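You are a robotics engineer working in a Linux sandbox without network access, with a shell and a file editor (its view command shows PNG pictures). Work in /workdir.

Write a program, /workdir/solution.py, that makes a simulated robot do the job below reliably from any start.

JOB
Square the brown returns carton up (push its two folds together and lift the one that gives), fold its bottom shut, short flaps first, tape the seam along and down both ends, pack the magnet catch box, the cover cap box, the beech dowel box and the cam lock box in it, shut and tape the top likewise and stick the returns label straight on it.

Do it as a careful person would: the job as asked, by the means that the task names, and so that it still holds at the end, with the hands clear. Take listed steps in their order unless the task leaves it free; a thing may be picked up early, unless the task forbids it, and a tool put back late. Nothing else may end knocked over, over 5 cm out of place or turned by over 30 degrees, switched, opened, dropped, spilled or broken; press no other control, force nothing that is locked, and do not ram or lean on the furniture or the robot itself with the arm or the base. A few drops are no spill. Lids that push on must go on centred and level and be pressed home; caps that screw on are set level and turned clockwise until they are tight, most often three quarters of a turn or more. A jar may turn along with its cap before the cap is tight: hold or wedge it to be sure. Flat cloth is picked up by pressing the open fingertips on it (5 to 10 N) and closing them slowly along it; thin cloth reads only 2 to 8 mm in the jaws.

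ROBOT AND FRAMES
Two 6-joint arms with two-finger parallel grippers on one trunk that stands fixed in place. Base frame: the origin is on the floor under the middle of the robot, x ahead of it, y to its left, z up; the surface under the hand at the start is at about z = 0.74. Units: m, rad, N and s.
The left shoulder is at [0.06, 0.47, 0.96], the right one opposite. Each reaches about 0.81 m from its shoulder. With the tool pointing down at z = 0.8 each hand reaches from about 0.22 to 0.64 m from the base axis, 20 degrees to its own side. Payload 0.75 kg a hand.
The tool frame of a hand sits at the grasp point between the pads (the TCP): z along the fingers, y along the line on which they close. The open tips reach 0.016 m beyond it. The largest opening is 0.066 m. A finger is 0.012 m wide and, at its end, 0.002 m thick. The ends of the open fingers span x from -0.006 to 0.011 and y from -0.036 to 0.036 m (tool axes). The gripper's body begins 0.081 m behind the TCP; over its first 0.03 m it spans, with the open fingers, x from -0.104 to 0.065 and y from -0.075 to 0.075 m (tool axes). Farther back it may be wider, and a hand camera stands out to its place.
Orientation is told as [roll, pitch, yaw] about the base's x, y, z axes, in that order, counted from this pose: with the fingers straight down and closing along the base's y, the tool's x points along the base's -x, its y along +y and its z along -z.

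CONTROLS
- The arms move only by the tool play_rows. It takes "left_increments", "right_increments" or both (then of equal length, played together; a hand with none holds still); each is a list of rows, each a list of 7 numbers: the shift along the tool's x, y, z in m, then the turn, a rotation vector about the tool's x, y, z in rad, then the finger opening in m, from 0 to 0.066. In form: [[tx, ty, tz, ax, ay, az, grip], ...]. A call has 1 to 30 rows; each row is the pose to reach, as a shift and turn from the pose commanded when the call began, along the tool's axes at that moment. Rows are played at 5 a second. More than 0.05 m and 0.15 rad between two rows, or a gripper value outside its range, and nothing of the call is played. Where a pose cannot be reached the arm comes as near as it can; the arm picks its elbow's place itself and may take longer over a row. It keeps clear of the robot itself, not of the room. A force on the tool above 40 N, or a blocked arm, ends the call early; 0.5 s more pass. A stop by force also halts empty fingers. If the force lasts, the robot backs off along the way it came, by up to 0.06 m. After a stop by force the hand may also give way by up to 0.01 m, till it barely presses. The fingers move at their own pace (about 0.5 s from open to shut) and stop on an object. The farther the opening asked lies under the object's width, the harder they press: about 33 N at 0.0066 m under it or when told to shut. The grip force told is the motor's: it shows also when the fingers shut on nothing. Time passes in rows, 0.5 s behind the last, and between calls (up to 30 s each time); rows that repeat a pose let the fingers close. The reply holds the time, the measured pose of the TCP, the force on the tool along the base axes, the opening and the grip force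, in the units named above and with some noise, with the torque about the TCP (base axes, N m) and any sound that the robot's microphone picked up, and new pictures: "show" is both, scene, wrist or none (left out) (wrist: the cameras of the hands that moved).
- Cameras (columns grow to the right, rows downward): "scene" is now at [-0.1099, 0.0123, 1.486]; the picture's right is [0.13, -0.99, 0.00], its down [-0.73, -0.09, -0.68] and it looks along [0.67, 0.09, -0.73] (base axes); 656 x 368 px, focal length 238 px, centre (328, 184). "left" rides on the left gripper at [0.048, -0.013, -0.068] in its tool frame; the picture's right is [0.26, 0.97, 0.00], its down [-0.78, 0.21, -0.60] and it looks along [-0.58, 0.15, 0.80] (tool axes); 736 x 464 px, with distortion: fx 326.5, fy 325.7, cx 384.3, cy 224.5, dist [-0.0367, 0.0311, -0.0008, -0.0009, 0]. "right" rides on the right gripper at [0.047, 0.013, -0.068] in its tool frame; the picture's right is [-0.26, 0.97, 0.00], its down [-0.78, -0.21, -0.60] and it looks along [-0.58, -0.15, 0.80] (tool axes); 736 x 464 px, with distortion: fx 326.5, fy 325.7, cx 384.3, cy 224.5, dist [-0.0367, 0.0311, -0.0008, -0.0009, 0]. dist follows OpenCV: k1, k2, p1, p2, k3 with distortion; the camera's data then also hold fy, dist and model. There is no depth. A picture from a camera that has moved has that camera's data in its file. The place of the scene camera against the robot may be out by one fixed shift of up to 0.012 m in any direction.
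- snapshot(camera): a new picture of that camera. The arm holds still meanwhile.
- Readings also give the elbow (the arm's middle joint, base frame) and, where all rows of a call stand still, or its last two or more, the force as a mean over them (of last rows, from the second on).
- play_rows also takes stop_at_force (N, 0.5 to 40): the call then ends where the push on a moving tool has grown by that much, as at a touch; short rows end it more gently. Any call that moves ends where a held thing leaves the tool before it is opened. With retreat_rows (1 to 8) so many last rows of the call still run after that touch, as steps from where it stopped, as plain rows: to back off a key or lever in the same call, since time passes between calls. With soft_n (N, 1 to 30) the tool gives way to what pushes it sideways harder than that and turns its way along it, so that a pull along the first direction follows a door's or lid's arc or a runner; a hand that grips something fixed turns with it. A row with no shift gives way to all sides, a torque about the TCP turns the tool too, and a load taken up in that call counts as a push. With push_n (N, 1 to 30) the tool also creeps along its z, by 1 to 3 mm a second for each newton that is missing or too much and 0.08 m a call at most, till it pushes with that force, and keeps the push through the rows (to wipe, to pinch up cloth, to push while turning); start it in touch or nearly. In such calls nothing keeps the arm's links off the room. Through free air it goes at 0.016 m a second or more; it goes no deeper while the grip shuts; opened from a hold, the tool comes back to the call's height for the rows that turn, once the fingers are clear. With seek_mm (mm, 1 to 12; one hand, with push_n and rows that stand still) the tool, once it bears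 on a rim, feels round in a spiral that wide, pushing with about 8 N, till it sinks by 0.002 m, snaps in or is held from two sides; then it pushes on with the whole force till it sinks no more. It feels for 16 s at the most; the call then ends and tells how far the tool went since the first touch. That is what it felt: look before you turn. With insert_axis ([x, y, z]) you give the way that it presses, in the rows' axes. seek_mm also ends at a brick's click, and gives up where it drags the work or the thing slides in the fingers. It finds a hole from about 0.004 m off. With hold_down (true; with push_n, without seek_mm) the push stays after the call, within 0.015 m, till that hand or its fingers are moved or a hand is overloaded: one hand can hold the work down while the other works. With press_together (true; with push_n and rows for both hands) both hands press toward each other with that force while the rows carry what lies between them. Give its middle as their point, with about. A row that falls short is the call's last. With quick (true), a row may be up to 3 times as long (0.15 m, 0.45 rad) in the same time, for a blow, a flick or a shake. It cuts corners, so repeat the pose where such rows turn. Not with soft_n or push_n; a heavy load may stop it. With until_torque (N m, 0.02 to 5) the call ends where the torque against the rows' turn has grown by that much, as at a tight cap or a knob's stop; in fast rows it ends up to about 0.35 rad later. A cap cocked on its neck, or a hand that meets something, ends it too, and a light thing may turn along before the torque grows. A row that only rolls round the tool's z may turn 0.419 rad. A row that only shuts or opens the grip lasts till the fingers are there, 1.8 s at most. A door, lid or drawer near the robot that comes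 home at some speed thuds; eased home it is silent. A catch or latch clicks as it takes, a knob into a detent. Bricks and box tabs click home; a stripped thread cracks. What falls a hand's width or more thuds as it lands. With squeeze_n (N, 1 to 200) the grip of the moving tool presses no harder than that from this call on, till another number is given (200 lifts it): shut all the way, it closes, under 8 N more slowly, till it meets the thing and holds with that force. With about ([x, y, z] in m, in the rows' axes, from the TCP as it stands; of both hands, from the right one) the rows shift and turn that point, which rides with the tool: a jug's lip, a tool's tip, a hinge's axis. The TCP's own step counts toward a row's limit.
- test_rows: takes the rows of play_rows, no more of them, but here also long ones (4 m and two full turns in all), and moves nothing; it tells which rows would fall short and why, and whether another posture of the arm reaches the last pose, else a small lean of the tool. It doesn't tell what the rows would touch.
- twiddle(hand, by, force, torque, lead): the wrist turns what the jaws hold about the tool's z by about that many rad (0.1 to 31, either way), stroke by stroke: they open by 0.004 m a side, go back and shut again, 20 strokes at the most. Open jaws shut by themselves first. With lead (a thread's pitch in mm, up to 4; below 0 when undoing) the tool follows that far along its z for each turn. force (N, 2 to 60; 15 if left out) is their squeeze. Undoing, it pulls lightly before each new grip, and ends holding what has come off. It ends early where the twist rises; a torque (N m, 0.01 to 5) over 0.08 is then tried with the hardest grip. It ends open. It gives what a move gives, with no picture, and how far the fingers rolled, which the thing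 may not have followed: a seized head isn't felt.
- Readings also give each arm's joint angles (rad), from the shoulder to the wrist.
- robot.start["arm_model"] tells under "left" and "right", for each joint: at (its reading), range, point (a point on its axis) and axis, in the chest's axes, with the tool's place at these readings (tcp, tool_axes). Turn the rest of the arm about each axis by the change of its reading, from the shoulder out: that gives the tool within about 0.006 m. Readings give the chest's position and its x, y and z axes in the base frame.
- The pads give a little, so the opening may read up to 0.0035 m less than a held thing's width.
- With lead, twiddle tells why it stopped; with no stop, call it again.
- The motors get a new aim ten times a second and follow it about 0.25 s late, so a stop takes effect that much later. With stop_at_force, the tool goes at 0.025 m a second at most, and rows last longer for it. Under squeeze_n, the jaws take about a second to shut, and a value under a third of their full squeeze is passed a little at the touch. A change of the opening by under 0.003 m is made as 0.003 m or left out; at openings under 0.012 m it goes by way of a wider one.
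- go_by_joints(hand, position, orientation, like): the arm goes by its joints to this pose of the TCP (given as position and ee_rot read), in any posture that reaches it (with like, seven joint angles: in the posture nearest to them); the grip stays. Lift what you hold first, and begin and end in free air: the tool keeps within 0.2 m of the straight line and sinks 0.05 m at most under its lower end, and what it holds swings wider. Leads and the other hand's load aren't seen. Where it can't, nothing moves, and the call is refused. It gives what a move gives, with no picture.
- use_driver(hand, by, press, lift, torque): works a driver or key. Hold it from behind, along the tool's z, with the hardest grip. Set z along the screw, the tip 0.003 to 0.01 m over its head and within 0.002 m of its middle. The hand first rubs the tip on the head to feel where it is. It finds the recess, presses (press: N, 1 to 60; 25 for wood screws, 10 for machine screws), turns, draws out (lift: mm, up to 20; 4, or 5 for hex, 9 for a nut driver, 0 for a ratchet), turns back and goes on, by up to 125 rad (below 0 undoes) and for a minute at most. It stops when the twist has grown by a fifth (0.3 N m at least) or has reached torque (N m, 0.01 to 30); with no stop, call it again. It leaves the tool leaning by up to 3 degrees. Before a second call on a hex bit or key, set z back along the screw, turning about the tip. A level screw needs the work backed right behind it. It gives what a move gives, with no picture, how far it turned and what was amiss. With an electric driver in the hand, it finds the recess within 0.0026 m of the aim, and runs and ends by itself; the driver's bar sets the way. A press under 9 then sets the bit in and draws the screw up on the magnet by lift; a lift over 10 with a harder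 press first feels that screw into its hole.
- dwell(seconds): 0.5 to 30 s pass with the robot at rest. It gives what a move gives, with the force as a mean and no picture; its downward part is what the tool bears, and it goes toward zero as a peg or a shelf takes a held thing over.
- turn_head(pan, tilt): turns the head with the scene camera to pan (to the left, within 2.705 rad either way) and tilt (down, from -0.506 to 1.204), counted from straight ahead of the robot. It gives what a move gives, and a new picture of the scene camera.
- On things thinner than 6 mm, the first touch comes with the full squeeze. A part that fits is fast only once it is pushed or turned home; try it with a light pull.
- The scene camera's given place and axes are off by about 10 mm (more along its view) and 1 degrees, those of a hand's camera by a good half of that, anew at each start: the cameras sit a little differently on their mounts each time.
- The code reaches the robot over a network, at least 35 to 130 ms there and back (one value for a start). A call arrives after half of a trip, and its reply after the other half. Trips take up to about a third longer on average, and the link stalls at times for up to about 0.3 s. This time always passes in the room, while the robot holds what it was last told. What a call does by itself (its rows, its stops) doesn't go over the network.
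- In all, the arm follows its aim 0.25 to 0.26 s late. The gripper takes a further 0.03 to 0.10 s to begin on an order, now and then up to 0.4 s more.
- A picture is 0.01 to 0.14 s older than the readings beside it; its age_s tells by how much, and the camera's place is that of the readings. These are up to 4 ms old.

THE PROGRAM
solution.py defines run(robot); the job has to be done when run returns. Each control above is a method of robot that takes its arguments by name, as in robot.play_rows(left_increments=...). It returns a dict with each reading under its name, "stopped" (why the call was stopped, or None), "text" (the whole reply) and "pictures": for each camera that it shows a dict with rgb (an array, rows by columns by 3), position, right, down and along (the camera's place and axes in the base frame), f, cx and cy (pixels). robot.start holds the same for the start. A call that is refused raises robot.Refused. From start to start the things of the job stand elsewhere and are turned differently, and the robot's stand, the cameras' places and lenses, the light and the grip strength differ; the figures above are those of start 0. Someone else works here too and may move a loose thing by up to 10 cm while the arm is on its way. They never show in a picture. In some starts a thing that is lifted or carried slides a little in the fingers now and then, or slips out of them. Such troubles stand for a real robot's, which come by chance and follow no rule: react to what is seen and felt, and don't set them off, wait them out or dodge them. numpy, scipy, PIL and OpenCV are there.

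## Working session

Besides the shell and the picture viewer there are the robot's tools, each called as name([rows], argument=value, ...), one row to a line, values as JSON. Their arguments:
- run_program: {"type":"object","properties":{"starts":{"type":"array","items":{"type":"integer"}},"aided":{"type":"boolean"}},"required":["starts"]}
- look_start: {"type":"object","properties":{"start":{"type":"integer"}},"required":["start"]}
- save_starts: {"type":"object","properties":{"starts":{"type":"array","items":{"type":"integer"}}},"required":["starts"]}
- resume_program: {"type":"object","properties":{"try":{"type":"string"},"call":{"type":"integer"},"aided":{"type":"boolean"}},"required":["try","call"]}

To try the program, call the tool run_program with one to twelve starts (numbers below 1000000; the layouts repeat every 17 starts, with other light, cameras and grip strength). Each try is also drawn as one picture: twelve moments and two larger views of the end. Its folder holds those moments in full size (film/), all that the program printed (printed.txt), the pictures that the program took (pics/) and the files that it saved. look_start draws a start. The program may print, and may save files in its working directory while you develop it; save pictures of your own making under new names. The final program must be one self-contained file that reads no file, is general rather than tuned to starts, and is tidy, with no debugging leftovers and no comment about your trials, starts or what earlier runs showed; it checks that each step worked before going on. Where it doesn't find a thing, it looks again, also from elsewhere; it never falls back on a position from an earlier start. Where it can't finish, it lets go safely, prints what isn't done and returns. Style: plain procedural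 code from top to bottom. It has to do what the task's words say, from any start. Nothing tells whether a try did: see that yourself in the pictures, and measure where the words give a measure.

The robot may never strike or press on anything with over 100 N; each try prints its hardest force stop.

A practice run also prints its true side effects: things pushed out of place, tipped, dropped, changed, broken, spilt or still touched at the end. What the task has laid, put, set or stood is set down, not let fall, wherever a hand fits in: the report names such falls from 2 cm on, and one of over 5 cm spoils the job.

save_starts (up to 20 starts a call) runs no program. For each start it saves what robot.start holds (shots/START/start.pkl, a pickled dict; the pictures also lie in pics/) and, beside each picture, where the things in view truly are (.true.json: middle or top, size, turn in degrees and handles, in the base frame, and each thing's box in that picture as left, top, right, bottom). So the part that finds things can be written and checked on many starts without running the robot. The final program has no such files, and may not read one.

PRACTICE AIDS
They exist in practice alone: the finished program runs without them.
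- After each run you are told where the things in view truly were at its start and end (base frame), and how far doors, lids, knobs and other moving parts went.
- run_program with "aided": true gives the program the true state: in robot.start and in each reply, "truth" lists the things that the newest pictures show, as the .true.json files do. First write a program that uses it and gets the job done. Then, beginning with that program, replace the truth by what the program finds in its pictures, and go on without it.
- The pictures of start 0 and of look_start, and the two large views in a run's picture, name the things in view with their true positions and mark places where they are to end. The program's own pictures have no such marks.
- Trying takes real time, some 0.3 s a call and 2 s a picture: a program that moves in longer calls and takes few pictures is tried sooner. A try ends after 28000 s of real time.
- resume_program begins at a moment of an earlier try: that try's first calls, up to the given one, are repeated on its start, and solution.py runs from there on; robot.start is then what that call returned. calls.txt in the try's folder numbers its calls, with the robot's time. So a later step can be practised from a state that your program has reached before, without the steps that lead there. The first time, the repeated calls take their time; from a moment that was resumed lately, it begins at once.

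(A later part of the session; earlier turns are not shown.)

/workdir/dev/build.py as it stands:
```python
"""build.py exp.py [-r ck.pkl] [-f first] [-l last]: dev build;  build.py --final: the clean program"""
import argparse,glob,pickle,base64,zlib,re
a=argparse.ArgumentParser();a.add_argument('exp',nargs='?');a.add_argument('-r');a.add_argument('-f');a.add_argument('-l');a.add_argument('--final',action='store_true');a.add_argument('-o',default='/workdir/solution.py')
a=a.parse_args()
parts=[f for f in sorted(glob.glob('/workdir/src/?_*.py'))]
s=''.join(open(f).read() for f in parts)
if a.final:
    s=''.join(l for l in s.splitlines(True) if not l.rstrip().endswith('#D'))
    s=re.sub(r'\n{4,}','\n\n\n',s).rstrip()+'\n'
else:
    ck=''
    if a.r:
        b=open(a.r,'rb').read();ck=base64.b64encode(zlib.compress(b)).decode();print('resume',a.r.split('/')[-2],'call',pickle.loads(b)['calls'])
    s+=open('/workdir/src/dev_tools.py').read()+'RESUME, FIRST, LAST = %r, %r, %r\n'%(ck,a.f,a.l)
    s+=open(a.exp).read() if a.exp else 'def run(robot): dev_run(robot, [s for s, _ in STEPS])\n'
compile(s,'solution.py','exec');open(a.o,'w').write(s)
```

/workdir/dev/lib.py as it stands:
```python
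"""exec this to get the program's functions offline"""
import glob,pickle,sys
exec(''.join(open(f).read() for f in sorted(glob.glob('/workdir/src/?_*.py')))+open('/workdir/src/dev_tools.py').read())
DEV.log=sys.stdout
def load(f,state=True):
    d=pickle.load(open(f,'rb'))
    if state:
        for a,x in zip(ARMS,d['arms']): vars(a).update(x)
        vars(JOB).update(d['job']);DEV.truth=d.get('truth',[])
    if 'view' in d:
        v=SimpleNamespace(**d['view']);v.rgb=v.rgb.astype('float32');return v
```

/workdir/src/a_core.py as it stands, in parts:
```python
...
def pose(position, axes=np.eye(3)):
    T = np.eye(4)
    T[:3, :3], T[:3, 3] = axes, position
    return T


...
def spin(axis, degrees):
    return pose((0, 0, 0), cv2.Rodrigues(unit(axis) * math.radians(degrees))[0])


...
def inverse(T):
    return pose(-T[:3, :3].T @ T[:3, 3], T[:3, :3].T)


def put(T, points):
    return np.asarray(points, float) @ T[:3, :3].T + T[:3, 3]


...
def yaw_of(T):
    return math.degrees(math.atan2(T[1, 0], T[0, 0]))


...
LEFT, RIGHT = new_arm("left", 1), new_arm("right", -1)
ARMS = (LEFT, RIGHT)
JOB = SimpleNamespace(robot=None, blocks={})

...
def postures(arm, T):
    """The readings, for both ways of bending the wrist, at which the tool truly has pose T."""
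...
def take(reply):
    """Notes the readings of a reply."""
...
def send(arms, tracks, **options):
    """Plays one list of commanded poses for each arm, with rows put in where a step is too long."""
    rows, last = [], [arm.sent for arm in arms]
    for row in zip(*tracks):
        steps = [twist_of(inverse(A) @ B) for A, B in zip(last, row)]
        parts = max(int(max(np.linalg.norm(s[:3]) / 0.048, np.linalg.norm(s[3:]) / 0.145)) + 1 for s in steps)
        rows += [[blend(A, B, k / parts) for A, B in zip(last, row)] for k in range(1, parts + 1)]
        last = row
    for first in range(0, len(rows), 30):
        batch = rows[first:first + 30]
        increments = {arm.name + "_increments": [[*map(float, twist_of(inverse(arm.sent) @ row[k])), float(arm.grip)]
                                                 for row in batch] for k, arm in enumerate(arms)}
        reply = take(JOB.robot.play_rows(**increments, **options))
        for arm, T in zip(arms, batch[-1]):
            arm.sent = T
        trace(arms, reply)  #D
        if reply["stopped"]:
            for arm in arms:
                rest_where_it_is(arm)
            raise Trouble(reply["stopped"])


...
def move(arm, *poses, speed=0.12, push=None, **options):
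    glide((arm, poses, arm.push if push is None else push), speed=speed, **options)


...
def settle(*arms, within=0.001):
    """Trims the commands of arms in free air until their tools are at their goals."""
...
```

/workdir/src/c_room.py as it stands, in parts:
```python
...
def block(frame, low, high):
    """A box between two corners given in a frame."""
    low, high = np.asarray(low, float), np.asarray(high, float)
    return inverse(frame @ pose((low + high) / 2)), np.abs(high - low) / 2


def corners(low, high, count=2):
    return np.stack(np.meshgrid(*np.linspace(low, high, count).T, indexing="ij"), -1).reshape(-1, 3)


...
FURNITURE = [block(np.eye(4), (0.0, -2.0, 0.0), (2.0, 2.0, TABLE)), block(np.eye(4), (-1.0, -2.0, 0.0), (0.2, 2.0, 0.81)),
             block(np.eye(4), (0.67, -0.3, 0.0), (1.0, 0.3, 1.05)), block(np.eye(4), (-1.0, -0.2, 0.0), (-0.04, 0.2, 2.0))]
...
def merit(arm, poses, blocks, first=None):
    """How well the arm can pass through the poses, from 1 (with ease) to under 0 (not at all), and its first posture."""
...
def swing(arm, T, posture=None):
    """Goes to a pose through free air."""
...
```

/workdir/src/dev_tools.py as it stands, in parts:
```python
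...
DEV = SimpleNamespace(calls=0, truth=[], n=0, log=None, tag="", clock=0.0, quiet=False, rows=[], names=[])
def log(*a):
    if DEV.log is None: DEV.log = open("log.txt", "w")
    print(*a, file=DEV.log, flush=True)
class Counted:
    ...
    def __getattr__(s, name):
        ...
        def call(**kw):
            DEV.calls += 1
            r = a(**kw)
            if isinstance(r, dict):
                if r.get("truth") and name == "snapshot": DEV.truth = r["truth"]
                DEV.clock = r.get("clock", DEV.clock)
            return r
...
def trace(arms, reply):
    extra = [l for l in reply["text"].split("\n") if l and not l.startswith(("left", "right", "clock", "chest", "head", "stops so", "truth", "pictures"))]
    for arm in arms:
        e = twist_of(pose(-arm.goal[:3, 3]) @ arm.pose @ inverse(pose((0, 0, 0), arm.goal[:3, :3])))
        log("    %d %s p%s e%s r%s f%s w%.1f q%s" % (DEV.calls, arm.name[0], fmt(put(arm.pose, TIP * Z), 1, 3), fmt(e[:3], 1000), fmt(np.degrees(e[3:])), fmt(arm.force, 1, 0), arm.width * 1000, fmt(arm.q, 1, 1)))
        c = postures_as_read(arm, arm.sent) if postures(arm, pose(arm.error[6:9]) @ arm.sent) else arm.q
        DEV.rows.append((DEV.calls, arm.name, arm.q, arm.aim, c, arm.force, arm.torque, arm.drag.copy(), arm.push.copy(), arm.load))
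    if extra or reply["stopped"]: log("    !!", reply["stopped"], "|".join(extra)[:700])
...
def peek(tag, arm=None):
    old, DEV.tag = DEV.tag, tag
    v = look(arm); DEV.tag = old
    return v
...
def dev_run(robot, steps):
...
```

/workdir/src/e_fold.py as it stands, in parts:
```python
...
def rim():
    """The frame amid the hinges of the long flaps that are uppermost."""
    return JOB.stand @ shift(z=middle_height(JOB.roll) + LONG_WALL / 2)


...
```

```bash
cd /workdir; for f in y1 y3 y5 y4 y6 y7; do echo "## $f"; cat dev/$f.py; done; cat dev/lg
```

```text
## y1
def square():
    peek("things"); true_things(); log(list(JOB.blocks))
    mid = put(JOB.flat, FLAT_MIDDLE); JOB.place = (0.38, float(np.clip(-0.06, mid[1] - 0.04, mid[1] + 0.05)))
    square_up(); park(LEFT, RIGHT); peek("squared"); true_things()
def stand_up():
    peek("s"); JOB.stand = true_stand()
    turn_carton(on_table(*JOB.place, 110), UPSIDE_DOWN); peek("stood"); park(LEFT, RIGHT); peek("stood")
def run(robot): dev_run(robot, [calibrate, square, stand_up])
## y3
def stand_up():
    peek("s"); JOB.stand = true_stand()
    turn_carton(on_table(*JOB.place, 100), UPSIDE_DOWN); peek("stood")
def swivel():
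    peek("s"); JOB.stand = true_stand()
    swivel_carton(on_table(*JOB.place, 135)); park(LEFT, RIGHT); peek("swivelled")
def run(robot): dev_run(robot, [calibrate, stand_up, swivel])
## y5
exec_y4 = None
def pair(long, angles, radius, stances, grip):
    plans = []
    for arm in ARMS:
        H = hinge(arm, long)
        options = [[on_flap(H, 0, radius, *s, 0.02)] + [on_flap(H, a, radius, *s) for a in angles] for s in stances]
        plan, posture = choose(arm, options, obstacles(), "fold"); plans.append(plan); log(stances[[o is plan for o in options].index(True)])
        set_grip(arm, grip); go_above(arm, plan[0], posture, rim()[2, 3] + 0.1)
    both(plans, slice(0, 1)); both(plans, slice(1, 2), speed=0.03)
    return plans
def short_flaps():
    peek("s"); JOB.stand = true_stand()
    pair(False, range(0, 136, 15), 0.045, [(0, 20, 90), (0, 20, -90)], 0.0)
    rolls = [90 if (inverse(hinge(a, False)) @ a.goal)[:3, 0] @ on_flap(np.eye(4), 0, 0, 0, 20, 90)[:3, 0] > 0 else -90 for a in ARMS]
    def go(*A): glide(*((a, [on_flap(hinge(a, False), x, 0.045, 0, np.interp(x, (90, 135, 180), (20, 10, -5)), r) for x in A]) for a, r in zip(ARMS, rolls)), speed=0.04)
    go(*range(15, 136, 15)); peek("135"); go(120, 100, 80, 60); peek("free")
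    go(80, 100, 120, 135); take(JOB.robot.dwell(seconds=25)); peek("135"); go(120, 100, 80, 65); peek("free25")
    go(80, 100, 120, 135, 150); peek("150"); go(165); peek("165"); take(JOB.robot.dwell(seconds=5)); go(150, 135, 120, 100, 80); peek("free")
    for arm in ARMS: withdraw(arm, 1.03)
    park(LEFT, RIGHT); peek("free"); take(JOB.robot.dwell(seconds=25)); peek("later")
def run(robot): dev_run(robot, [calibrate, short_flaps])
## y4
def pair(long, angles, radius, stances, grip):
    plans = []
    for arm in ARMS:
        H = hinge(arm, long)
        options = [[on_flap(H, 0, radius, *s, 0.02)] + [on_flap(H, a, radius, *s) for a in angles] for s in stances]
        others = hand_blocks(plans[0][-1]) + hand_blocks(plans[0][-3]) if plans else []
        plan, posture = choose(arm, options, obstacles() + others, "fold"); plans.append(plan); log(stances[[o is plan for o in options].index(True)])
        set_grip(arm, grip); go_above(arm, plan[0], posture, rim()[2, 3] + 0.1)
    both(plans, slice(0, 1)); both(plans, slice(1, 2), speed=0.03)
    return plans
def long_flaps():
    peek("s"); JOB.stand = true_stand(); JOB.gun = gun_true()
    A = list(range(0, 121, 15))
    plans = pair(True, A, 0.04, [(skew, lean, roll) for lean in (40, 50) for skew in (0, 30, -30, 45, -45) for roll in (180, 90, -90)], 0.0)
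    for k in range(2, 10):
        both(plans, slice(k, k + 1), speed=0.04); peek("a%d" % A[k - 1])
        if k == 4 and max(true_carton()[2].get(f, 0) for f in ("fb", "bb")) < 15: raise Trouble("jam")
    take(JOB.robot.dwell(seconds=5)); peek("dw")
    glide(*((arm, plan[8:3:-1]) for arm, plan in zip(ARMS, plans)), speed=0.04); peek("b45")
    for arm in ARMS: withdraw(arm, 1.03)
    park(LEFT, RIGHT); peek("free")
def hold():
    peek("s"); JOB.stand = true_stand(); R = rim()
    opts = [[R @ fingers((0.085, 0, z), h, lean, roll) for z in (0.07, 0.004)] for h, lean, roll in [(180, l, r) for l in (7, 15, 25) for r in (180, 0)]]
    plan, q = choose(LEFT, opts, obstacles(), "hold")
    set_grip(LEFT, OPEN); swing(LEFT, plan[0], q); move(LEFT, plan[1], speed=0.04); peek("down")
    move(LEFT, *[plan[1]] * 3, push=-6 * Z); peek("held")
def gun_true():
    t = true("red tape gun")
    return pose(t["centre"]) @ spin(Z, t["yaw"]) @ shift(0.0343 + 0.1074, 0.008 - 0.0624)
def take_gun():
    G = JOB.gun
    JOB.hold = fingers((-0.075 - 0.1074, 0.0369, -0.008), 0, 10)
    T = G @ JOB.hold
    set_grip(RIGHT, 0.05); swing(RIGHT, T @ shift(z=-0.06)); move(RIGHT, T, speed=0.06)
    set_grip(RIGHT, 0.0)
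    JOB.hold = inverse(G) @ RIGHT.pose; JOB.hold[1, 3] = 0.0369
    RIGHT.load = (0.24, put(inverse(JOB.hold), (-0.1, 0.05, 0)))
    move(RIGHT, shift(z=0.25) @ T, speed=0.1); peek("up", RIGHT); peek("up")
def run(robot): dev_run(robot, [calibrate, long_flaps, hold, take_gun])
## y6
def gun_at(x, z, alpha):
    return rim() @ pose((x, 0, z), np.column_stack([-Z, -X, Y])) @ spin(Z, -alpha) @ JOB.hold
XA, ZT = -0.109, 0.002
def rehold():
    peek("s"); JOB.stand = true_stand(); R = rim()
    move(LEFT, *[LEFT.goal] * 2, push=0 * Z); move(LEFT, raised(LEFT.goal, 0.06), speed=0.05)
    peek("s"); JOB.stand = true_stand(); R = rim()
    opts = [[R @ fingers((0.085, 0, z), 180, lean, 180) for z in (0.06, 0.004)] for lean in (5, 7)]
    for o in opts: log(merit(LEFT, o, obstacles()))
    plan, q = choose(LEFT, opts, obstacles(), "hold")
    swing(LEFT, plan[0], q); move(LEFT, plan[1], speed=0.04); move(LEFT, *[plan[1]] * 3, push=-10 * Z); peek("held")
def to_wall():
    RIGHT.held = put(inverse(JOB.hold), corners((-0.295, -0.012, -0.029), (0.012, 0.117, 0.029), 3)); JOB.blocks.pop("gun", 0)
    JOB.blocks["carton"] = block(JOB.stand, (-0.109, -0.079, 0), (0.109, 0.079, 0.18))
    way = [gun_at(-0.135, z, -20) for z in (0.04, 0, -0.05)] + [gun_at(-0.109, 0.014, -20), gun_at(-0.05, 0.014, -20)]
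    s, q = merit(RIGHT, way, FURNITURE); log(s, q)
    swing(RIGHT, way[0], q); move(RIGHT, *way[1:3], speed=0.06); settle(RIGHT); peek("near", RIGHT); peek("near")
def stick():
    t = JOB.stand[:3, 0]; f = 6
    move(RIGHT, gun_at(XA - 0.012, -0.05, -20), speed=0.03); move(RIGHT, *[RIGHT.goal] * 3, push=f * t); take(JOB.robot.dwell(seconds=1)); peek("on", RIGHT); peek("on")
    move(RIGHT, gun_at(XA - 0.012, ZT, -20), speed=0.03); peek("edge", RIGHT); peek("edge")
    for a in (30, 60, 90):
        c, s = math.cos(math.radians(a)), math.sin(math.radians(a))
        move(RIGHT, gun_at(XA - 0.012 * c, ZT + 0.012 * s, -20), push=f * (c * t - s * Z), speed=0.02)
    move(RIGHT, gun_at(XA + 0.05, ZT + 0.012, -20), speed=0.03); peek("top", RIGHT); peek("top")
def run(robot): dev_run(robot, [calibrate, rehold, to_wall, stick])
## y7
exec_ = 0
def gun_at(x, z, alpha):
    return rim() @ pose((x, 0, z), np.column_stack([-Z, -X, Y])) @ spin(Z, -alpha) @ JOB.hold
XA, ZT = -0.109, 0.002
def stick():
    t = JOB.stand[:3, 0]; f = 6
    move(RIGHT, gun_at(XA - 0.012, -0.05, -20), speed=0.03); move(RIGHT, *[RIGHT.goal] * 3, push=f * t); take(JOB.robot.dwell(seconds=1))
    for z in (-0.04, -0.03, -0.02, -0.01, 0, 0.01, 0.02, 0.03, 0.04):
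        move(RIGHT, gun_at(XA - 0.012, z, -20), speed=0.02, push=(f if z < 0 else 0) * t)
    peek("up", RIGHT)
    move(RIGHT, gun_at(XA + 0.02, 0.035, -20), speed=0.02);  move(RIGHT, gun_at(XA + 0.05, 0.03, -20), speed=0.02); move(RIGHT, gun_at(XA + 0.05, 0.014, -20), speed=0.02)
    move(RIGHT, *[RIGHT.goal] * 3, push=-6 * Z); peek("top", RIGHT); log(true("red tape gun"))
def free():
    move(LEFT, *[LEFT.goal] * 2, push=0 * Z); move(LEFT, shift(0, 0.06, 0.06) @ LEFT.goal, speed=0.05); peek("s")
    spy(LEFT, put(rim(), (-0.02, -0.16, 0.06)), put(rim(), (-0.1, 0, 0))); peek("side", LEFT)
    t = JOB.stand[:3, 0]
    move(RIGHT, gun_at(XA + 0.08, 0.014, -20), speed=0.02); peek("s"); peek("side", LEFT)
    move(RIGHT, gun_at(XA + 0.11, 0.014, -20), speed=0.02); peek("s"); peek("side", LEFT); log([t["name"] for t in DEV.truth])
def run(robot): dev_run(robot, [calibrate, stick, free])
#!/bin/bash
# lg run [from-step] [width]
sed -n "/^== ${2:-.}/,\$p" /workdir/runs/$1*/log.txt | cut -c1-${3:-150}
```

```bash
cd /workdir; ls runs/044_start3 runs/044_start3/pics runs/044_start3/film; dev/lg 044 . 170 | head -70; tail -50 runs/043_start3/calls.txt | cut -c1-120 | head -30; cat dev/mont.py
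```

```text
runs/044_start3:
calls.txt
ck_end.pkl
ck_free.pkl
ck_stick.pkl
film
film.png
log.txt
pics
printed.txt
rows.pkl
solution.py
v001r_up.pkl
v002r_top.pkl
v003s_s.pkl
v004l_side.pkl
v005s_s.pkl
v006l_side.pkl
v007s_s.pkl
v008l_side.pkl

runs/044_start3/film:
00_300s.png
01_316s.png
02_316s.png
03_334s.png
04_334s.png
05_337s.png
06_337s.png
07_344s.png
08_344s.png
09_346s.png
10_346s.png
11_346s.png

runs/044_start3/pics:
263_right.json
263_right.png
269_right.json
269_right.png
272_scene.json
272_scene.png
276_left.json
276_left.png
278_scene.json
278_scene.png
279_left.json
279_left.png
281_scene.json
281_scene.png
282_left.json
282_left.png
== stick call 205 t=0 real 0
    206 r p[0.448 -0.109 1.047] e[-11.5 6.0 -2.1] r[-2.3 -1.9 0.3] f[12 2 -5] w21.8 q[0.8 0.0 2.1 0.2 -0.5 2.6]
    207 r p[0.442 -0.103 1.046] e[-17.8 12.3 -2.4] r[-2.6 -2.2 1.1] f[10 -3 -6] w22.6 q[0.8 0.0 2.1 0.2 -0.5 2.6]
    209 r p[0.439 -0.098 1.058] e[-20.8 16.8 -0.5] r[-2.4 -2.0 1.7] f[6 -4 -11] w22.6 q[0.8 0.0 2.1 0.2 -0.4 2.6]
    210 r p[0.436 -0.096 1.069] e[-23.1 18.6 0.3] r[-2.2 -1.9 2.1] f[5 -2 -10] w22.6 q[0.8 0.0 2.1 0.2 -0.4 2.6]
    211 r p[0.435 -0.096 1.079] e[-24.0 18.4 0.2] r[-1.8 -1.3 2.1] f[4 -1 -9] w22.6 q[0.8 -0.0 2.1 0.2 -0.3 2.6]
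    212 r p[0.434 -0.095 1.086] e[-25.4 19.5 -2.5] r[-2.0 -1.2 2.3] f[4 -1 -11] w22.6 q[0.8 -0.0 2.1 0.3 -0.3 2.5]
    213 r p[0.437 -0.100 1.099] e[-22.2 15.2 0.2] r[-1.2 -0.6 1.6] f[2 1 -9] w22.4 q[0.8 -0.1 2.1 0.3 -0.3 2.5]
    214 r p[0.437 -0.099 1.111] e[-22.1 15.5 2.2] r[-0.8 -0.6 1.4] f[2 -1 -8] w22.0 q[0.8 -0.1 2.0 0.3 -0.2 2.5]
    215 r p[0.436 -0.097 1.119] e[-23.4 17.6 0.3] r[-0.2 0.4 1.4] f[2 2 -10] w21.6 q[0.8 -0.1 2.0 0.4 -0.2 2.4]
    216 r p[0.436 -0.097 1.130] e[-23.8 18.0 1.1] r[-0.1 0.3 1.6] f[-0 2 -10] w21.6 q[0.8 -0.1 2.0 0.5 -0.2 2.4]
    217 r p[0.436 -0.096 1.138] e[-23.7 18.7 -0.3] r[-0.0 0.3 1.7] f[-0 3 -9] w21.6 q[0.8 -0.1 2.0 0.5 -0.2 2.3]
  v001r_up t=326 
    219 r p[0.413 -0.078 1.135] e[-24.2 14.1 1.4] r[0.1 0.4 1.5] f[2 -0 -2] w21.6 q[0.9 -0.1 2.0 0.9 -0.2 1.9]
    220 r p[0.390 -0.058 1.131] e[-25.6 12.1 2.1] r[0.2 0.4 1.2] f[-3 -7 -4] w21.6 q[1.0 -0.1 2.0 1.1 -0.3 1.8]
    221 r p[0.390 -0.056 1.120] e[-26.1 14.5 7.5] r[0.7 0.1 1.1] f[0 0 -1] w21.6 q[1.0 -0.1 2.0 1.0 -0.3 1.9]
    222 r p[0.389 -0.054 1.115] e[-27.2 15.9 2.0] r[-0.1 -0.4 1.8] f[0 -0 8] w21.6 q[1.0 -0.1 2.0 0.9 -0.3 2.0]
    !! None heard: rip
  v002r_top t=334 
{'name': 'red tape gun', 'centre': [0.408, -0.082, 1.081], 'size': [0.307, 0.125, 0.058], 'yaw': -44.0, 'tilt': 90, 'foot_top_z': [0.915, 1.246], 'handles': [[0.373, -0.0
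== free call 223 t=334 real 44
    224 l p[0.331 0.009 0.919] e[1.2 0.5 -2.2] r[-0.2 -0.1 -0.1] f[-2 5 1] w66.0 q[1.0 0.6 1.1 -0.0 1.3 -2.9]
    225 l p[0.328 0.070 0.979] e[-1.1 1.4 -1.8] r[0.0 0.3 -0.1] f[6 -9 1] w66.0 q[1.0 0.4 1.3 -0.0 1.4 -2.9]
  v003s_s t=337 K[0.390 -0.051 0.866] x[-0.70 0.71 0.00] z[-0.00 0.00 -1.00] phi=87.9 bb=90 fb=90 lb=93 rb=94
    route 3 -0.017 [ 0.03  -0.015]
    227 l p[0.298 0.115 1.188] e[-0.8 -0.0 1.1] r[-0.0 0.0 0.1] f[3 -5 5] w66.0 q[1.0 -0.1 1.3 -0.0 1.4 -2.9]
    228 l p[0.451 -0.003 1.226] e[0.4 1.6 -0.8] r[0.5 -0.1 -0.1] f[-9 6 -7] w66.0 q[0.7 0.3 1.0 0.6 0.9 -2.0]
    229 l p[0.492 -0.040 0.939] e[1.1 0.2 2.3] r[-0.2 -0.3 0.3] f[0 -1 2] w66.0 q[0.7 0.8 1.0 0.6 0.9 -2.0]
  v004l_side t=341 
    231 r p[0.372 -0.036 1.114] e[-23.4 13.2 0.9] r[-1.1 -0.9 1.4] f[-1 -7 3] w21.6 q[1.1 -0.0 2.0 1.1 -0.4 1.8]
    !! None heard: rip
  v005s_s t=344 K[0.389 -0.051 0.866] x[-0.70 0.72 0.00] z[-0.00 -0.00 -1.00] phi=87.9 bb=90 bt=2 fb=90 lb=93 rb=94
  v006l_side t=344 
    234 r p[0.351 -0.014 1.114] e[-23.1 14.0 1.4] r[-0.9 -1.2 1.5] f[-0 -7 4] w21.6 q[1.2 0.0 1.9 1.2 -0.5 1.7]
    !! None heard: rip
  v007s_s t=346 K[0.389 -0.051 0.866] x[-0.70 0.72 0.00] z[-0.00 -0.00 -1.00] phi=87.9 bb=90 bt=2 fb=90 lb=93 rb=94
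  v008l_side t=346 
['brown returns carton', 'magnet catch box', 'brown returns carton inside', 'cover cap box', 'beech dowel box', 'cam lock box', 'returns label', 'red tape gun', 'brown re
== end call 236 t=346 real 74
168 268.0 s play_rows
169 269.0 s play_rows
170 271.4 s go_by_joints
171 273.9 s go_by_joints
172 274.0 s snapshot
173 274.1 s snapshot
174 275.3 s play_rows
175 277.5 s go_by_joints
176 279.9 s play_rows
177 280.0 s snapshot
178 281.2 s play_rows
179 281.2 s snapshot
180 282.6 s play_rows
181 284.3 s go_by_joints
182 285.9 s play_rows
183 287.4 s play_rows
184 290.7 s play_rows
185 290.8 s snapshot
186 290.9 s snapshot
187 291.0 s snapshot
188 292.0 s play_rows
189 293.8 s play_rows
190 293.9 s snapshot
191 296.9 s go_by_joints
192 298.9 s play_rows
193 300.1 s play_rows
194 300.2 s snapshot
195 302.2 s go_by_joints
196 303.5 s go_by_joints
197 304.9 s go_by_joints
import sys,pickle,numpy as np,cv2
from PIL import Image
def load(f):
    if f.endswith('.pkl'): return pickle.load(open(f,'rb'))['pic']['rgb']
    return np.array(Image.open(f).convert('RGB'))
def mont(files,cols=2,scale=1.0,out='dev/v.png',flip=False,crop=None):
    ims=[]
    for f in files:
        im=load(f).copy()
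        if crop and im.shape[1]==656: im=im[crop[1]:crop[3],crop[0]:crop[2]]
        if flip and im.shape[1]==736: im=im[::-1,::-1].copy()
        im=cv2.resize(im,None,fx=scale,fy=scale,interpolation=cv2.INTER_AREA if scale<1 else cv2.INTER_CUBIC)
        cv2.putText(im,f.split('/')[-1][:-4],(4,16),0,0.5,(255,255,0),1,cv2.LINE_AA)
        ims.append(im)
    H=max(i.shape[0] for i in ims);W=max(i.shape[1] for i in ims)
    ims=[np.pad(i,((0,H-i.shape[0]),(0,W-i.shape[1]),(0,0))) for i in ims]
    while len(ims)%cols: ims.append(np.zeros_like(ims[0]))
    Image.fromarray(np.vstack([np.hstack(ims[i:i+cols]) for i in range(0,len(ims),cols)])).save(out)
if __name__=='__main__':
    import argparse
    a=argparse.ArgumentParser();a.add_argument('files',nargs='+');a.add_argument('-c',type=int,default=2);a.add_argument('-s',type=float,default=1.0);a.add_argument('-o',default='dev/v.png');a.add_argument('-f',action='store_true');a.add_argument('-k',type=int,nargs=4)
    a=a.parse_args();mont(a.files,a.c,a.s,a.o,a.f,a.k)
```

View /workdir/start0/pics/000_scene.png

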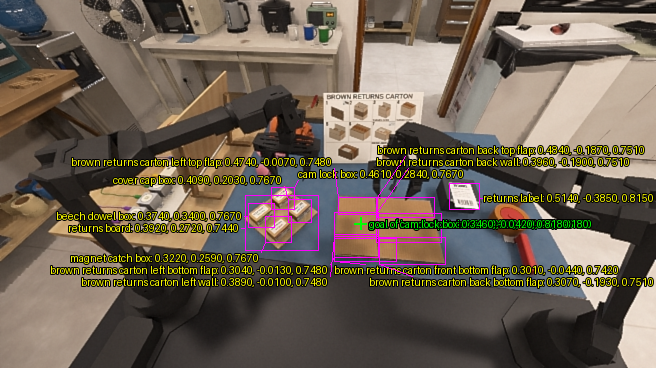

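```bash
cd /workdir; dev/lg 043 . 120 | grep -n "==\|refused" ; tail -22 runs/043_start3/calls.txt | cut -c1-60 | tr '\n' ';'; python3 dev/mont.py runs/044_start3/v002r_top.pkl runs/044_start3/v004l_side.pkl runs/044_start3/v006l_side.pkl runs/044_start3/v008l_side.pkl -c 2 -s 1
```

```text
1:== to_wall call 194 t=0 real 0
3:    refused [ 0.7 -0.1  2.  -0.1 -0.1  2.9]
5:    refused [ 0.7 -0.1  2.  -0.1 -0.1  2.9]
14:== stick call 205 t=310 real 21
29:== end call 219 t=322 real 48
196 303.5 s go_by_joints;197 304.9 s go_by_joints;198 307.4 s play_rows;199 308.1 s play_rows;200 308.9 s play_rows;201 309.7 s play_rows;202 309.7 s snapshot;203 309.8 s snapshot;204 311.0 s play_rows;205 312.3 s play_rows;206 313.9 s dwell;207 313.9 s snapshot;208 314.0 s snapshot;209 316.4 s play_rows;210 316.5 s snapshot;211 316.6 s snapshot;212 317.6 s play_rows;213 318.6 s play_rows;214 319.6 s play_rows;215 322.1 s play_rows;216 322.2 s snapshot;217 322.3 s snapshot;
```

View /workdir/dev/v.png

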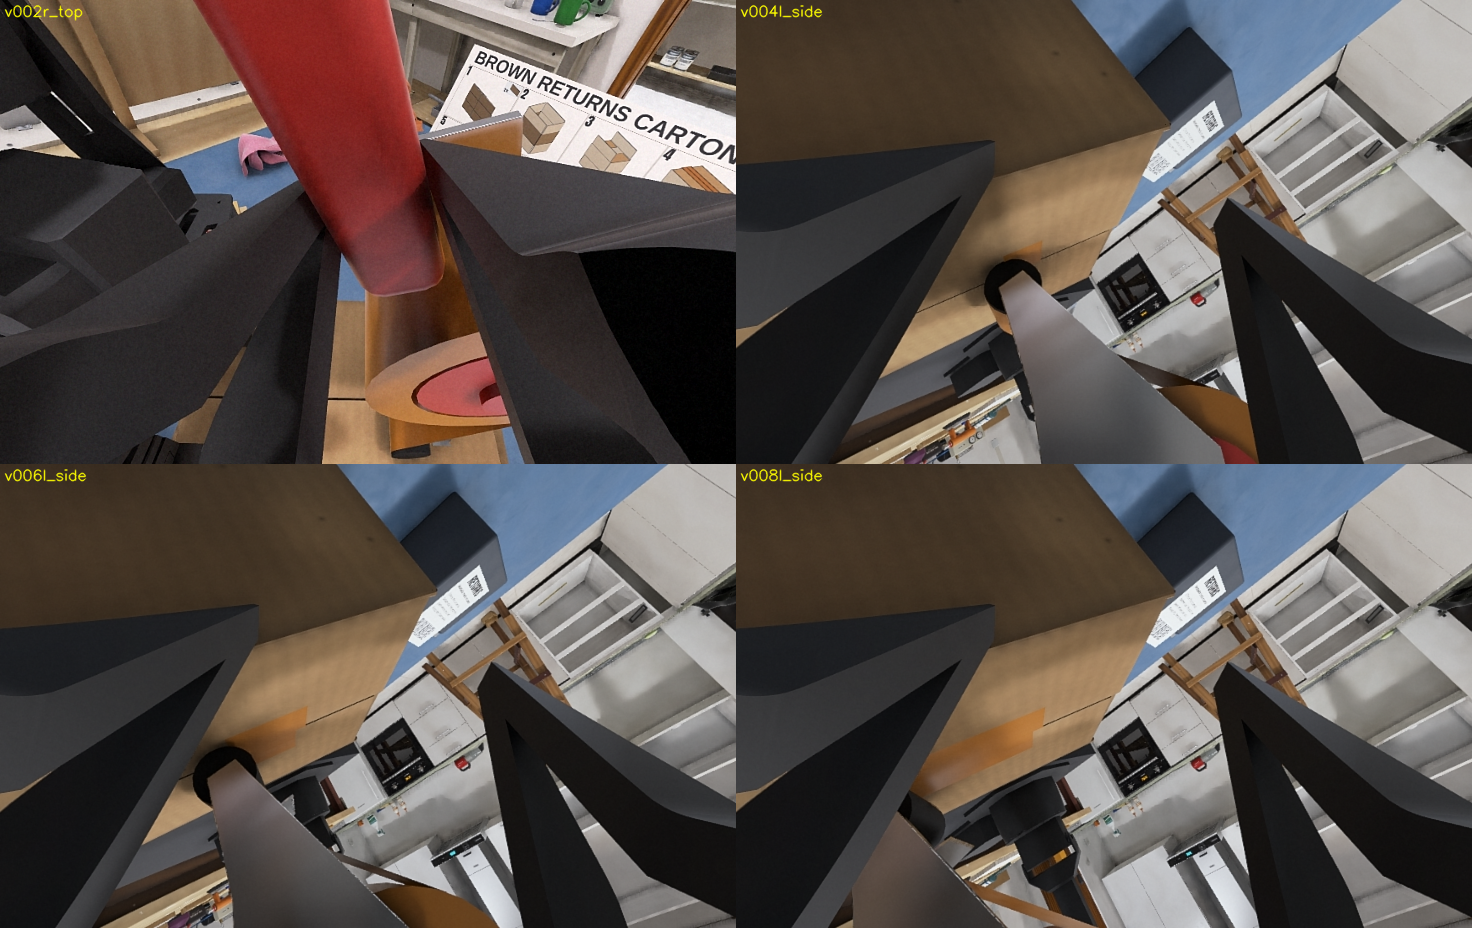

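```bash
cd /workdir; python3 - <<'E'
import re
s=open('src/dev_tools.py').read()
s=s.replace("""            DEV.calls += 1
            r = a(**kw)
""","""            r = a(**kw)
            DEV.calls += 1
""")
open('src/dev_tools.py','w').write(s)
E
cat dev/reach.py | head -40
cat > dev/t1.py <<'E'
exec(open('dev/lib.py').read())
load('runs/041_start3/ck_to_wall.pkl')
def gun_at(x, z, alpha):
    return rim() @ pose((x, 0, z), np.column_stack([-Z, -X, Y])) @ spin(Z, -alpha) @ JOB.hold
print(JOB.stand[:3,3], yaw_of(JOB.stand), RIGHT.q.round(2))
for a in range(-120,91,15):
    print(a, *[ [q.round(1).tolist() for q in postures(RIGHT,gun_at(x,z,a))][:1] for x,z in ((-0.121,-0.05),(0,0.014),(0.121,-0.05))])
E
python3 dev/t1.py
```

```text
exec(open('dev/lib.py').read())
load('runs/041_start3/ck_to_wall.pkl')
JOB.blocks={}
def gun_at(x, z, alpha, hold):
    return rim() @ pose((x, 0, z), np.column_stack([-Z, -X, Y])) @ spin(Z, -alpha) @ hold
KEY=[(-0.145,0.04,-15),(-0.145,-0.05,-15),(-0.121,-0.05,-15),(-0.109,0.014,-15),(-0.05,0.014,-18),(0,0.014,-25),(0.05,0.014,-30),(0.109,0.014,-40),(0.121,-0.02,-50),(0.121,-0.055,-55),(0.135,-0.055,-35),(0.15,0.04,-35)]
def way(lean):
    h=fingers((-0.075 - 0.1074, 0.0369, -0.008), 0, lean); return [gun_at(*k,h) for k in KEY]
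if __name__=='__main__':
  for lean in (10,40):
    print('now',lean)
    for T in way(lean): print([q.round(1).tolist() for q in postures(RIGHT,T)])
  for lean in (0,20,42):
    print('lean',lean)
    for hd in (105,120,135,150,165,180,195):
        row=[]
        for c in ((0.33,-0.02),(0.33,-0.08),(0.38,-0.02),(0.38,-0.08)):
            m=[]
            for roll in (180,0):
                JOB.stand,JOB.roll=on_table(*c,hd),roll
                m.append(max(-9,merit(RIGHT,way(lean),FURNITURE)[0]))
            row.append('%5.1f/%4.1f'%tuple(m))
        print(hd,*row)
[ 0.38898261 -0.05249414  0.74      ] 134.41293867279526 [-0.07 -0.18  1.89  0.02  1.25 -0.04]
-120 [[1.2, 1.0, 1.9, -2.5, 1.4, -2.2]] [[1.5, 0.9, 1.7, -2.2, 1.3, -2.5]] [[1.7, 1.2, 1.2, -2.0, 1.3, -2.8]]
-105 [[1.2, 0.8, 2.0, -2.4, 1.3, -2.0]] [[1.5, 0.7, 1.7, -2.1, 1.2, -2.4]] [[1.7, 1.1, 1.2, -1.9, 1.2, -2.6]]
-90 [[1.2, 0.6, 2.0, -2.4, 1.2, -1.9]] [[1.5, 0.6, 1.8, -2.0, 1.1, -2.2]] [[1.7, 1.0, 1.3, -1.9, 1.2, -2.4]]
-75 [[1.2, 0.4, 2.1, -2.4, 1.0, -1.7]] [[1.5, 0.4, 1.8, -2.0, 1.0, -2.1]] [[1.6, 0.8, 1.4, -1.8, 1.1, -2.2]]
-60 [[1.1, 0.3, 2.1, -2.4, 0.8, -1.5]] [[1.4, 0.3, 1.8, -1.9, 0.9, -2.0]] [[1.6, 0.6, 1.5, -1.8, 1.0, -2.0]]
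-45 [[1.0, 0.2, 2.1, -2.5, 0.7, -1.2]] [[1.3, 0.2, 1.9, -1.9, 0.7, -1.8]] [[1.5, 0.5, 1.6, -1.8, 0.9, -1.8]]
-30 [[0.8, 0.1, 2.1, -2.8, 0.5, -0.8]] [[1.2, 0.1, 1.9, -1.9, 0.5, -1.6]] [[1.5, 0.3, 1.7, -1.8, 0.8, -1.5]]
-15 [[0.7, 0.1, 2.1, 3.0, 0.4, -0.2]] [[1.0, -0.0, 2.0, -2.1, 0.3, -1.2]] [[1.3, 0.2, 1.9, -2.0, 0.7, -1.2]]
0 [[0.5, 0.1, 2.1, 2.5, 0.5, 0.5]] [[0.9, -0.0, 2.0, -2.7, 0.2, -0.4]] [[1.2, 0.1, 2.0, -2.2, 0.5, -0.7]]
15 [[0.3, 0.2, 2.0, 2.3, 0.6, 1.0]] [[0.7, -0.0, 2.0, 2.7, 0.3, 0.7]] [[1.1, 0.1, 2.1, -2.6, 0.5, -0.1]]
30 [[0.2, 0.3, 2.0, 2.2, 0.8, 1.3]] [[0.5, 0.0, 2.1, 2.4, 0.5, 1.2]] [[0.9, 0.2, 2.2, -3.0, 0.6, 0.5]]
45 [[0.1, 0.4, 1.9, 2.1, 0.9, 1.5]] [[0.4, 0.2, 2.1, 2.4, 0.7, 1.4]] [[0.8, 0.3, 2.2, 3.0, 0.8, 0.9]]
60 [[0.1, 0.6, 1.8, 2.1, 1.0, 1.7]] [[0.4, 0.3, 2.1, 2.4, 0.9, 1.6]] [[0.7, 0.4, 2.2, 2.9, 1.0, 1.2]]
75 [[0.1, 0.8, 1.8, 2.2, 1.1, 1.8]] [[0.3, 0.5, 2.1, 2.4, 1.0, 1.7]] [[0.7, 0.6, 2.2, 2.9, 1.2, 1.4]]
90 [[0.1, 0.9, 1.7, 2.2, 1.2, 2.0]] [[0.3, 0.6, 2.1, 2.5, 1.2, 1.9]] [[0.7, 0.8, 2.1, 2.9, 1.3, 1.6]]
```

```bash
cd /workdir; python3 - <<'E'
s=open('src/a_core.py').read()
s=s.replace("""        trace(arms, reply)  #D
        if reply["stopped"]:
            for arm in arms:""","""        JOB.heard += reply["text"].partition("heard:")[2].partition("\\n")[0]
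        trace(arms, reply)  #D
        if reply["stopped"]:
            for arm in arms:""")
s=s.replace("JOB = SimpleNamespace(robot=None, blocks={})","JOB = SimpleNamespace(robot=None, blocks={}, heard=\"\")")
open('src/a_core.py','w').write(s)
E
cat > dev/z1.py <<'E'
def gun_at(x, z, alpha):
    return rim() @ pose((x, 0, z), np.column_stack([-Z, -X, Y])) @ spin(Z, -alpha) @ JOB.hold
XA, ZT = -0.109, 0.002
def to_wall():
    RIGHT.held = put(inverse(JOB.hold), corners((-0.295, -0.012, -0.029), (0.012, 0.117, 0.029), 3)); JOB.blocks.pop("gun", 0)
    JOB.blocks["carton"] = block(JOB.stand, (-0.109, -0.079, 0), (0.109, 0.079, 0.18))
    way = [gun_at(-0.135, z, 0) for z in (0.04, 0, -0.05)] + [gun_at(-0.109, 0.014, -20), gun_at(-0.05, 0.014, -20)]
    s, q = merit(RIGHT, way, FURNITURE); log(s, q)
    swing(RIGHT, way[0], q); move(RIGHT, *way[1:3], speed=0.06); settle(RIGHT); peek("near")
def stick():
    t = JOB.stand[:3, 0]; f = 6
    for a in (0, 15, 30, 45, 60):
        log("alpha", a); JOB.heard = ""
        move(RIGHT, gun_at(XA - 0.024, -0.05, a), speed=0.06); settle(RIGHT)
        move(RIGHT, gun_at(XA - 0.012, -0.05, a), speed=0.03); move(RIGHT, *[RIGHT.goal] * 3, push=f * t); take(JOB.robot.dwell(seconds=0.5))
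        move(RIGHT, gun_at(XA - 0.012, -0.03, a), speed=0.02); peek("on", RIGHT); peek("on")
        if "rip" in JOB.heard: break
        move(RIGHT, gun_at(XA - 0.024, -0.03, a), speed=0.03, push=0 * t)
    JOB.alpha = a
def run(robot): dev_run(robot, [calibrate, to_wall, stick])
E
python3 dev/build.py dev/z1.py -r runs/041_start3/ck_to_wall.pkl
```

```text
resume 041_start3 call 194
```

resume_program(try="041_start3", call=194, aided=true)

```text
start 3: the program ran to its end; ended at 358 s after 59 calls; force stops 0; side effects: returns back bottom is still touched; returns front bottom is still touched; returns gun is still touched; picture: runs/045_start3/film.png
truly, at the start (base frame, m): brown returns carton middle [0.41, 0.005, 0.742], turned -90.0 degrees; magnet catch box middle [0.447, 0.315, 0.767], turned 159.0 degrees; brown returns carton inside top [0.365, 0.005, 0.818], turned -90.0 degrees; cover cap box middle [0.35, 0.353, 0.767], turned 159.0 degrees; beech dowel box middle [0.412, 0.225, 0.767], turned 159.0 degrees; cam lock box middle [0.315, 0.263, 0.767], turned 159.0 degrees; returns label middle [0.514, -0.335, 0.815], turned -90.0 degrees; returns board middle [0.381, 0.289, 0.744], turned 159.0 degrees; brown returns carton back bottom flap middle [0.321, -0.145, 0.751], turned to 0.0 degrees (shut 90.0, open 0.0); brown returns carton front bottom flap middle [0.321, 0.005, 0.742], turned to 0.0 degrees (shut 90.0, open 0.0); brown returns carton back wall middle [0.41, -0.145, 0.751], turned to 178.0 degrees (shut 90.0, open 0.0); brown returns carton left bottom flap middle [0.325, 0.035, 0.748], turned to 0.0 degrees (shut 90.0, open 0.0); brown returns carton left wall middle [0.41, 0.035, 0.748], turned to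 2.0 degrees (shut 90.0, open 0.0); brown returns carton back top flap middle [0.499, -0.145, 0.751], turned to 0.0 degrees (shut 90.0, open 0.0); brown returns carton front top flap middle [0.499, 0.005, 0.742], turned to 0.0 degrees (shut 90.0, open 0.0); brown returns carton left top flap middle [0.495, 0.035, 0.748], turned to 0.0 degrees (shut 90.0, open 0.0)
truly, at the end (base frame, m): brown returns carton middle [0.333, -0.103, 0.867], turned -45.0 degrees; magnet catch box middle [0.447, 0.315, 0.767], turned 159.0 degrees; cover cap box middle [0.35, 0.353, 0.767], turned 159.0 degrees; beech dowel box middle [0.412, 0.225, 0.767], turned 159.0 degrees; cam lock box middle [0.315, 0.263, 0.767], turned 159.0 degrees; returns label middle [0.514, -0.335, 0.815], turned -90.0 degrees; brown returns carton left bottom flap middle [0.34, -0.003, 0.911], turned to 92.9 degrees (shut 90.0, open 0.0); red tape gun middle [0.587, -0.256, 0.907], turned 135.0 degrees; brown returns carton left wall middle [0.315, 0.025, 0.866], turned to 87.7 degrees (shut 90.0, open 0.0); brown returns carton front bottom flap middle [0.36, -0.076, 0.917], turned to 90.1 degrees (shut 90.0, open 0.0); brown returns carton back bottom flap middle [0.419, -0.026, 0.917], turned to 90.4 degrees (shut 90.0, open 0.0); brown returns carton back wall middle [0.446, 0.001, 0.867], turned to 92.3 degrees (shut 90.0, open 0.0); brown returns carton right bottom flap middle [0.439, -0.099, 0.911], turned to 94.1 degrees (shut 90.0, open 0.0); brown returns carton left top flap middle [0.315, 0.025, 0.781], turned to 0.0 degrees (shut 90.0, open 0.0); label feeder middle [0.54, -0.335, 0.777], turned -90.0 degrees; brown returns carton front top flap middle [0.333, -0.103, 0.778], turned to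 0.4 degrees (shut 90.0, open 0.0)
truly, parts that move: brown returns carton back bottom flap turns from 90 (shut) to 0 (open) degrees: 0 at the start, 0 to 90.5 on the way, 90.4 at the end; brown returns carton front bottom flap turns from 90 (shut) to 0 (open) degrees: 0 at the start, 0 to 90.1 on the way, 90.1 at the end; brown returns carton back wall turns from 90 (shut) to 0 (open) degrees: 178 at the start, 92.2 to 178 on the way, 92.3 at the end; brown returns carton left bottom flap turns from 90 (shut) to 0 (open) degrees: 0 at the start, 0 to 93 on the way, 92.9 at the end; brown returns carton left wall turns from 90 (shut) to 0 (open) degrees: 2 at the start, 2 to 87.8 on the way, 87.7 at the end; brown returns carton back top flap turns from 90 (shut) to 0 (open) degrees: 0 at the start, 0 to 0 on the way, 0 at the end; brown returns carton front top flap turns from 90 (shut) to 0 (open) degrees: 0 at the start, 0 to 1.1 on the way, 0.4 at the end; brown returns carton left top flap turns from 90 (shut) to 0 (open) degrees: 0 at the start, 0 to 0 on the way, 0 at the end
```

```bash
cd /workdir; dev/lg 045 stick 130 | cut -c1-125
```

```text
== stick call 201 t=310 real 20
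alpha 0
    202 r p[0.513 -0.171 1.043] e[0.1 -1.4 -3.6] r[-0.2 0.5 -0.3] f[3 2 -3] w21.6 q[0.5 0.1 2.1 2.5 0.5 0.6]
    203 r p[0.512 -0.168 1.047] e[-0.6 1.4 -0.2] r[-0.2 -0.3 0.4] f[0 -1 -6] w21.6 q[0.5 0.1 2.1 2.5 0.5 0.6]
    204 r p[0.514 -0.168 1.048] e[0.9 0.9 0.6] r[0.2 0.1 -0.2] f[0 -2 -9] w21.6 q[0.5 0.1 2.1 2.5 0.5 0.6]
    205 r p[0.513 -0.170 1.047] e[0.5 -1.1 -0.5] r[0.3 -0.1 0.0] f[5 5 -5] w21.6 q[0.5 0.1 2.1 2.5 0.5 0.6]
    206 r p[0.506 -0.161 1.042] e[2.2 -0.4 -4.7] r[-0.2 0.3 -0.2] f[8 3 -6] w21.6 q[0.5 0.1 2.1 2.6 0.5 0.5]
    207 r p[0.499 -0.153 1.041] e[-4.9 7.7 -5.8] r[-0.5 0.2 1.1] f[9 3 -6] w21.6 q[0.5 0.1 2.1 2.6 0.5 0.5]
    209 r p[0.498 -0.152 1.063] e[-6.3 8.3 -3.8] r[-0.9 -0.2 1.5] f[3 -0 -10] w21.6 q[0.5 0.1 2.1 2.5 0.4 0.6]
  v002r_on t=318 
  v003s_on t=318 K[0.390 -0.051 0.867] x[-0.70 0.71 -0.00] z[0.00 -0.00 -1.00] phi=87.7 bb=90 fb=90 lb=93 rb=94
    212 r p[0.512 -0.170 1.067] e[-0.7 -0.6 0.4] r[0.2 -0.1 0.1] f[-6 -2 -3] w21.6 q[0.5 0.1 2.0 2.4 0.4 0.7]
alpha 15
    213 r p[0.543 -0.202 1.033] e[-1.6 -0.7 1.6] r[-0.2 -0.4 0.3] f[-8 -1 -2] w21.6 q[0.3 0.2 2.0 2.2 0.6 1.0]
    214 r p[0.543 -0.201 1.032] e[-1.3 0.4 0.9] r[0.2 0.1 -0.1] f[-6 -4 -4] w21.6 q[0.3 0.2 2.0 2.2 0.6 1.0]
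    215 r p[0.544 -0.202 1.030] e[-0.1 -0.2 -0.9] r[-0.1 0.3 -0.3] f[-7 -3 -2] w21.6 q[0.3 0.2 2.0 2.2 0.6 1.0]
    216 r p[0.537 -0.193 1.024] e[1.4 -0.4 -6.7] r[-0.6 0.9 -0.2] f[9 2 -7] w21.6 q[0.3 0.2 2.0 2.3 0.6 1.0]
    217 r p[0.531 -0.185 1.024] e[-4.7 8.3 -6.9] r[-1.0 -0.0 1.0] f[7 1 -8] w21.6 q[0.4 0.2 2.0 2.3 0.6 0.9]
    219 r p[0.531 -0.183 1.045] e[-4.7 9.7 -5.8] r[-1.1 -0.2 1.4] f[3 -2 -10] w21.6 q[0.4 0.1 2.0 2.2 0.6 1.0]
  v004r_on t=328 
  v005s_on t=328 K[0.390 -0.051 0.866] x[-0.70 0.71 -0.00] z[0.00 -0.00 -1.00] phi=87.7 bb=90 fb=90 lb=93 rb=94
    222 r p[0.545 -0.203 1.053] e[1.0 -1.3 1.9] r[-0.1 -0.1 0.2] f[-7 -2 -3] w21.6 q[0.3 0.1 2.0 2.1 0.6 1.1]
alpha 30
    223 r p[0.571 -0.231 1.006] e[-0.9 -0.7 2.1] r[-0.3 -0.2 -0.2] f[-8 -1 -2] w21.6 q[0.2 0.3 1.9 2.1 0.8 1.3]
    224 r p[0.573 -0.230 1.005] e[0.8 -0.2 0.4] r[0.2 -0.1 0.1] f[-8 -1 -2] w21.6 q[0.2 0.3 1.9 2.1 0.8 1.3]
    225 r p[0.564 -0.221 0.996] e[0.2 -0.2 -8.4] r[-0.2 0.5 0.3] f[10 1 -9] w21.6 q[0.2 0.3 2.0 2.2 0.8 1.2]
    226 r p[0.559 -0.215 0.995] e[-4.3 6.7 -8.7] r[-0.8 0.3 1.0] f[5 0 -8] w21.6 q[0.2 0.3 2.0 2.2 0.8 1.2]
    228 r p[0.558 -0.212 1.018] e[-5.0 9.3 -6.2] r[-1.3 -0.6 1.9] f[3 -2 -10] w21.6 q[0.2 0.3 2.0 2.1 0.7 1.3]
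  v006r_on t=336 
  v007s_on t=336 K[0.390 -0.051 0.866] x[-0.70 0.71 -0.00] z[0.00 -0.00 -1.00] phi=87.7 bb=90 fb=90 lb=93 rb=94
    231 r p[0.572 -0.231 1.026] e[-0.0 -1.0 1.2] r[-0.4 -0.5 0.3] f[-7 -0 -3] w21.6 q[0.2 0.3 1.9 2.1 0.7 1.4]
alpha 45
    232 r p[0.594 -0.252 0.970] e[-0.1 0.1 1.4] r[-0.4 -0.6 0.1] f[-7 -1 -2] w21.6 q[0.1 0.5 1.9 2.1 0.9 1.5]
    233 r p[0.596 -0.252 0.969] e[1.4 -0.1 1.1] r[0.2 -0.4 0.1] f[-7 1 -2] w21.6 q[0.1 0.5 1.9 2.1 0.9 1.5]
    234 r p[0.591 -0.250 0.962] e[-2.7 1.9 -6.1] r[-0.1 1.0 -0.0] f[8 -1 -9] w21.6 q[0.1 0.5 1.9 2.1 0.9 1.5]
    235 r p[0.594 -0.253 0.964] e[-0.1 -0.9 -3.8] r[-0.4 0.4 -0.1] f[0 2 -10] w21.6 q[0.1 0.5 1.9 2.1 0.9 1.5]
    236 r p[0.586 -0.245 0.964] e[0.1 -1.0 -3.8] r[-0.2 0.5 -0.2] f[9 0 -10] w21.6 q[0.1 0.5 1.9 2.1 0.9 1.5]
    237 r p[0.581 -0.237 0.965] e[-4.1 6.3 -3.3] r[-1.0 -0.2 0.9] f[9 -0 -10] w21.6 q[0.1 0.4 1.9 2.1 0.9 1.5]
    239 r p[0.581 -0.236 0.984] e[-4.7 7.5 -4.3] r[-1.4 -0.7 1.7] f[3 -2 -11] w21.6 q[0.1 0.4 1.9 2.1 0.9 1.5]
  v008r_on t=346 
  v009s_on t=346 K[0.390 -0.051 0.866] x[-0.70 0.71 -0.00] z[0.00 -0.00 -1.00] phi=87.7 bb=90 fb=90 lb=93 rb=94
    242 r p[0.593 -0.253 0.992] e[-0.8 -1.0 3.4] r[-0.3 -0.3 0.3] f[-7 -0 -2] w21.6 q[0.1 0.4 1.9 2.0 0.9 1.6]
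alpha 60
    243 r p[0.609 -0.268 0.928] e[0.4 -0.7 2.9] r[-0.6 -0.5 -0.0] f[-7 0 -1] w21.6 q[0.1 0.6 1.8 2.1 1.0 1.7]
    244 r p[0.609 -0.268 0.927] e[0.2 -0.9 2.1] r[-0.2 -0.5 0.0] f[-6 0 -0] w21.6 q[0.1 0.6 1.8 2.1 1.0 1.7]
    245 r p[0.609 -0.267 0.926] e[0.3 0.6 1.3] r[0.2 -0.0 0.1] f[-6 -0 -1] w21.6 q[0.1 0.6 1.8 2.1 1.0 1.7]
    246 r p[0.608 -0.266 0.925] e[-0.4 1.6 0.4] r[0.3 -0.0 0.1] f[2 0 -2] w21.6 q[0.1 0.6 1.8 2.1 1.0 1.7]
    247 r p[0.599 -0.256 0.918] e[-1.2 3.1 -7.1] r[-0.1 0.8 0.2] f[8 0 -10] w21.6 q[0.1 0.6 1.8 2.1 1.0 1.7]
    248 r p[0.598 -0.254 0.918] e[-2.5 4.7 -6.5] r[-0.6 0.2 0.3] f[10 -2 -10] w21.6 q[0.1 0.6 1.8 2.1 1.0 1.6]
    250 r p[0.596 -0.255 0.933] e[-4.1 4.0 -11.9] r[-1.5 0.1 0.9] f[6 -3 -11] w21.6 q[0.1 0.6 1.8 2.1 1.0 1.7]
  v010r_on t=356 
  v011s_on t=356 K[0.390 -0.051 0.867] x[-0.70 0.71 -0.00] z[0.00 -0.00 -1.00] phi=87.7 bb=90 fb=90 lb=93 rb=94
    253 r p[0.609 -0.266 0.944] e[-0.1 1.2 -1.1] r[-0.3 -0.2 0.4] f[-7 -0 -1] w21.6 q[0.1 0.6 1.8 2.1 1.0 1.7]
== end call 253 t=358 real 113
```

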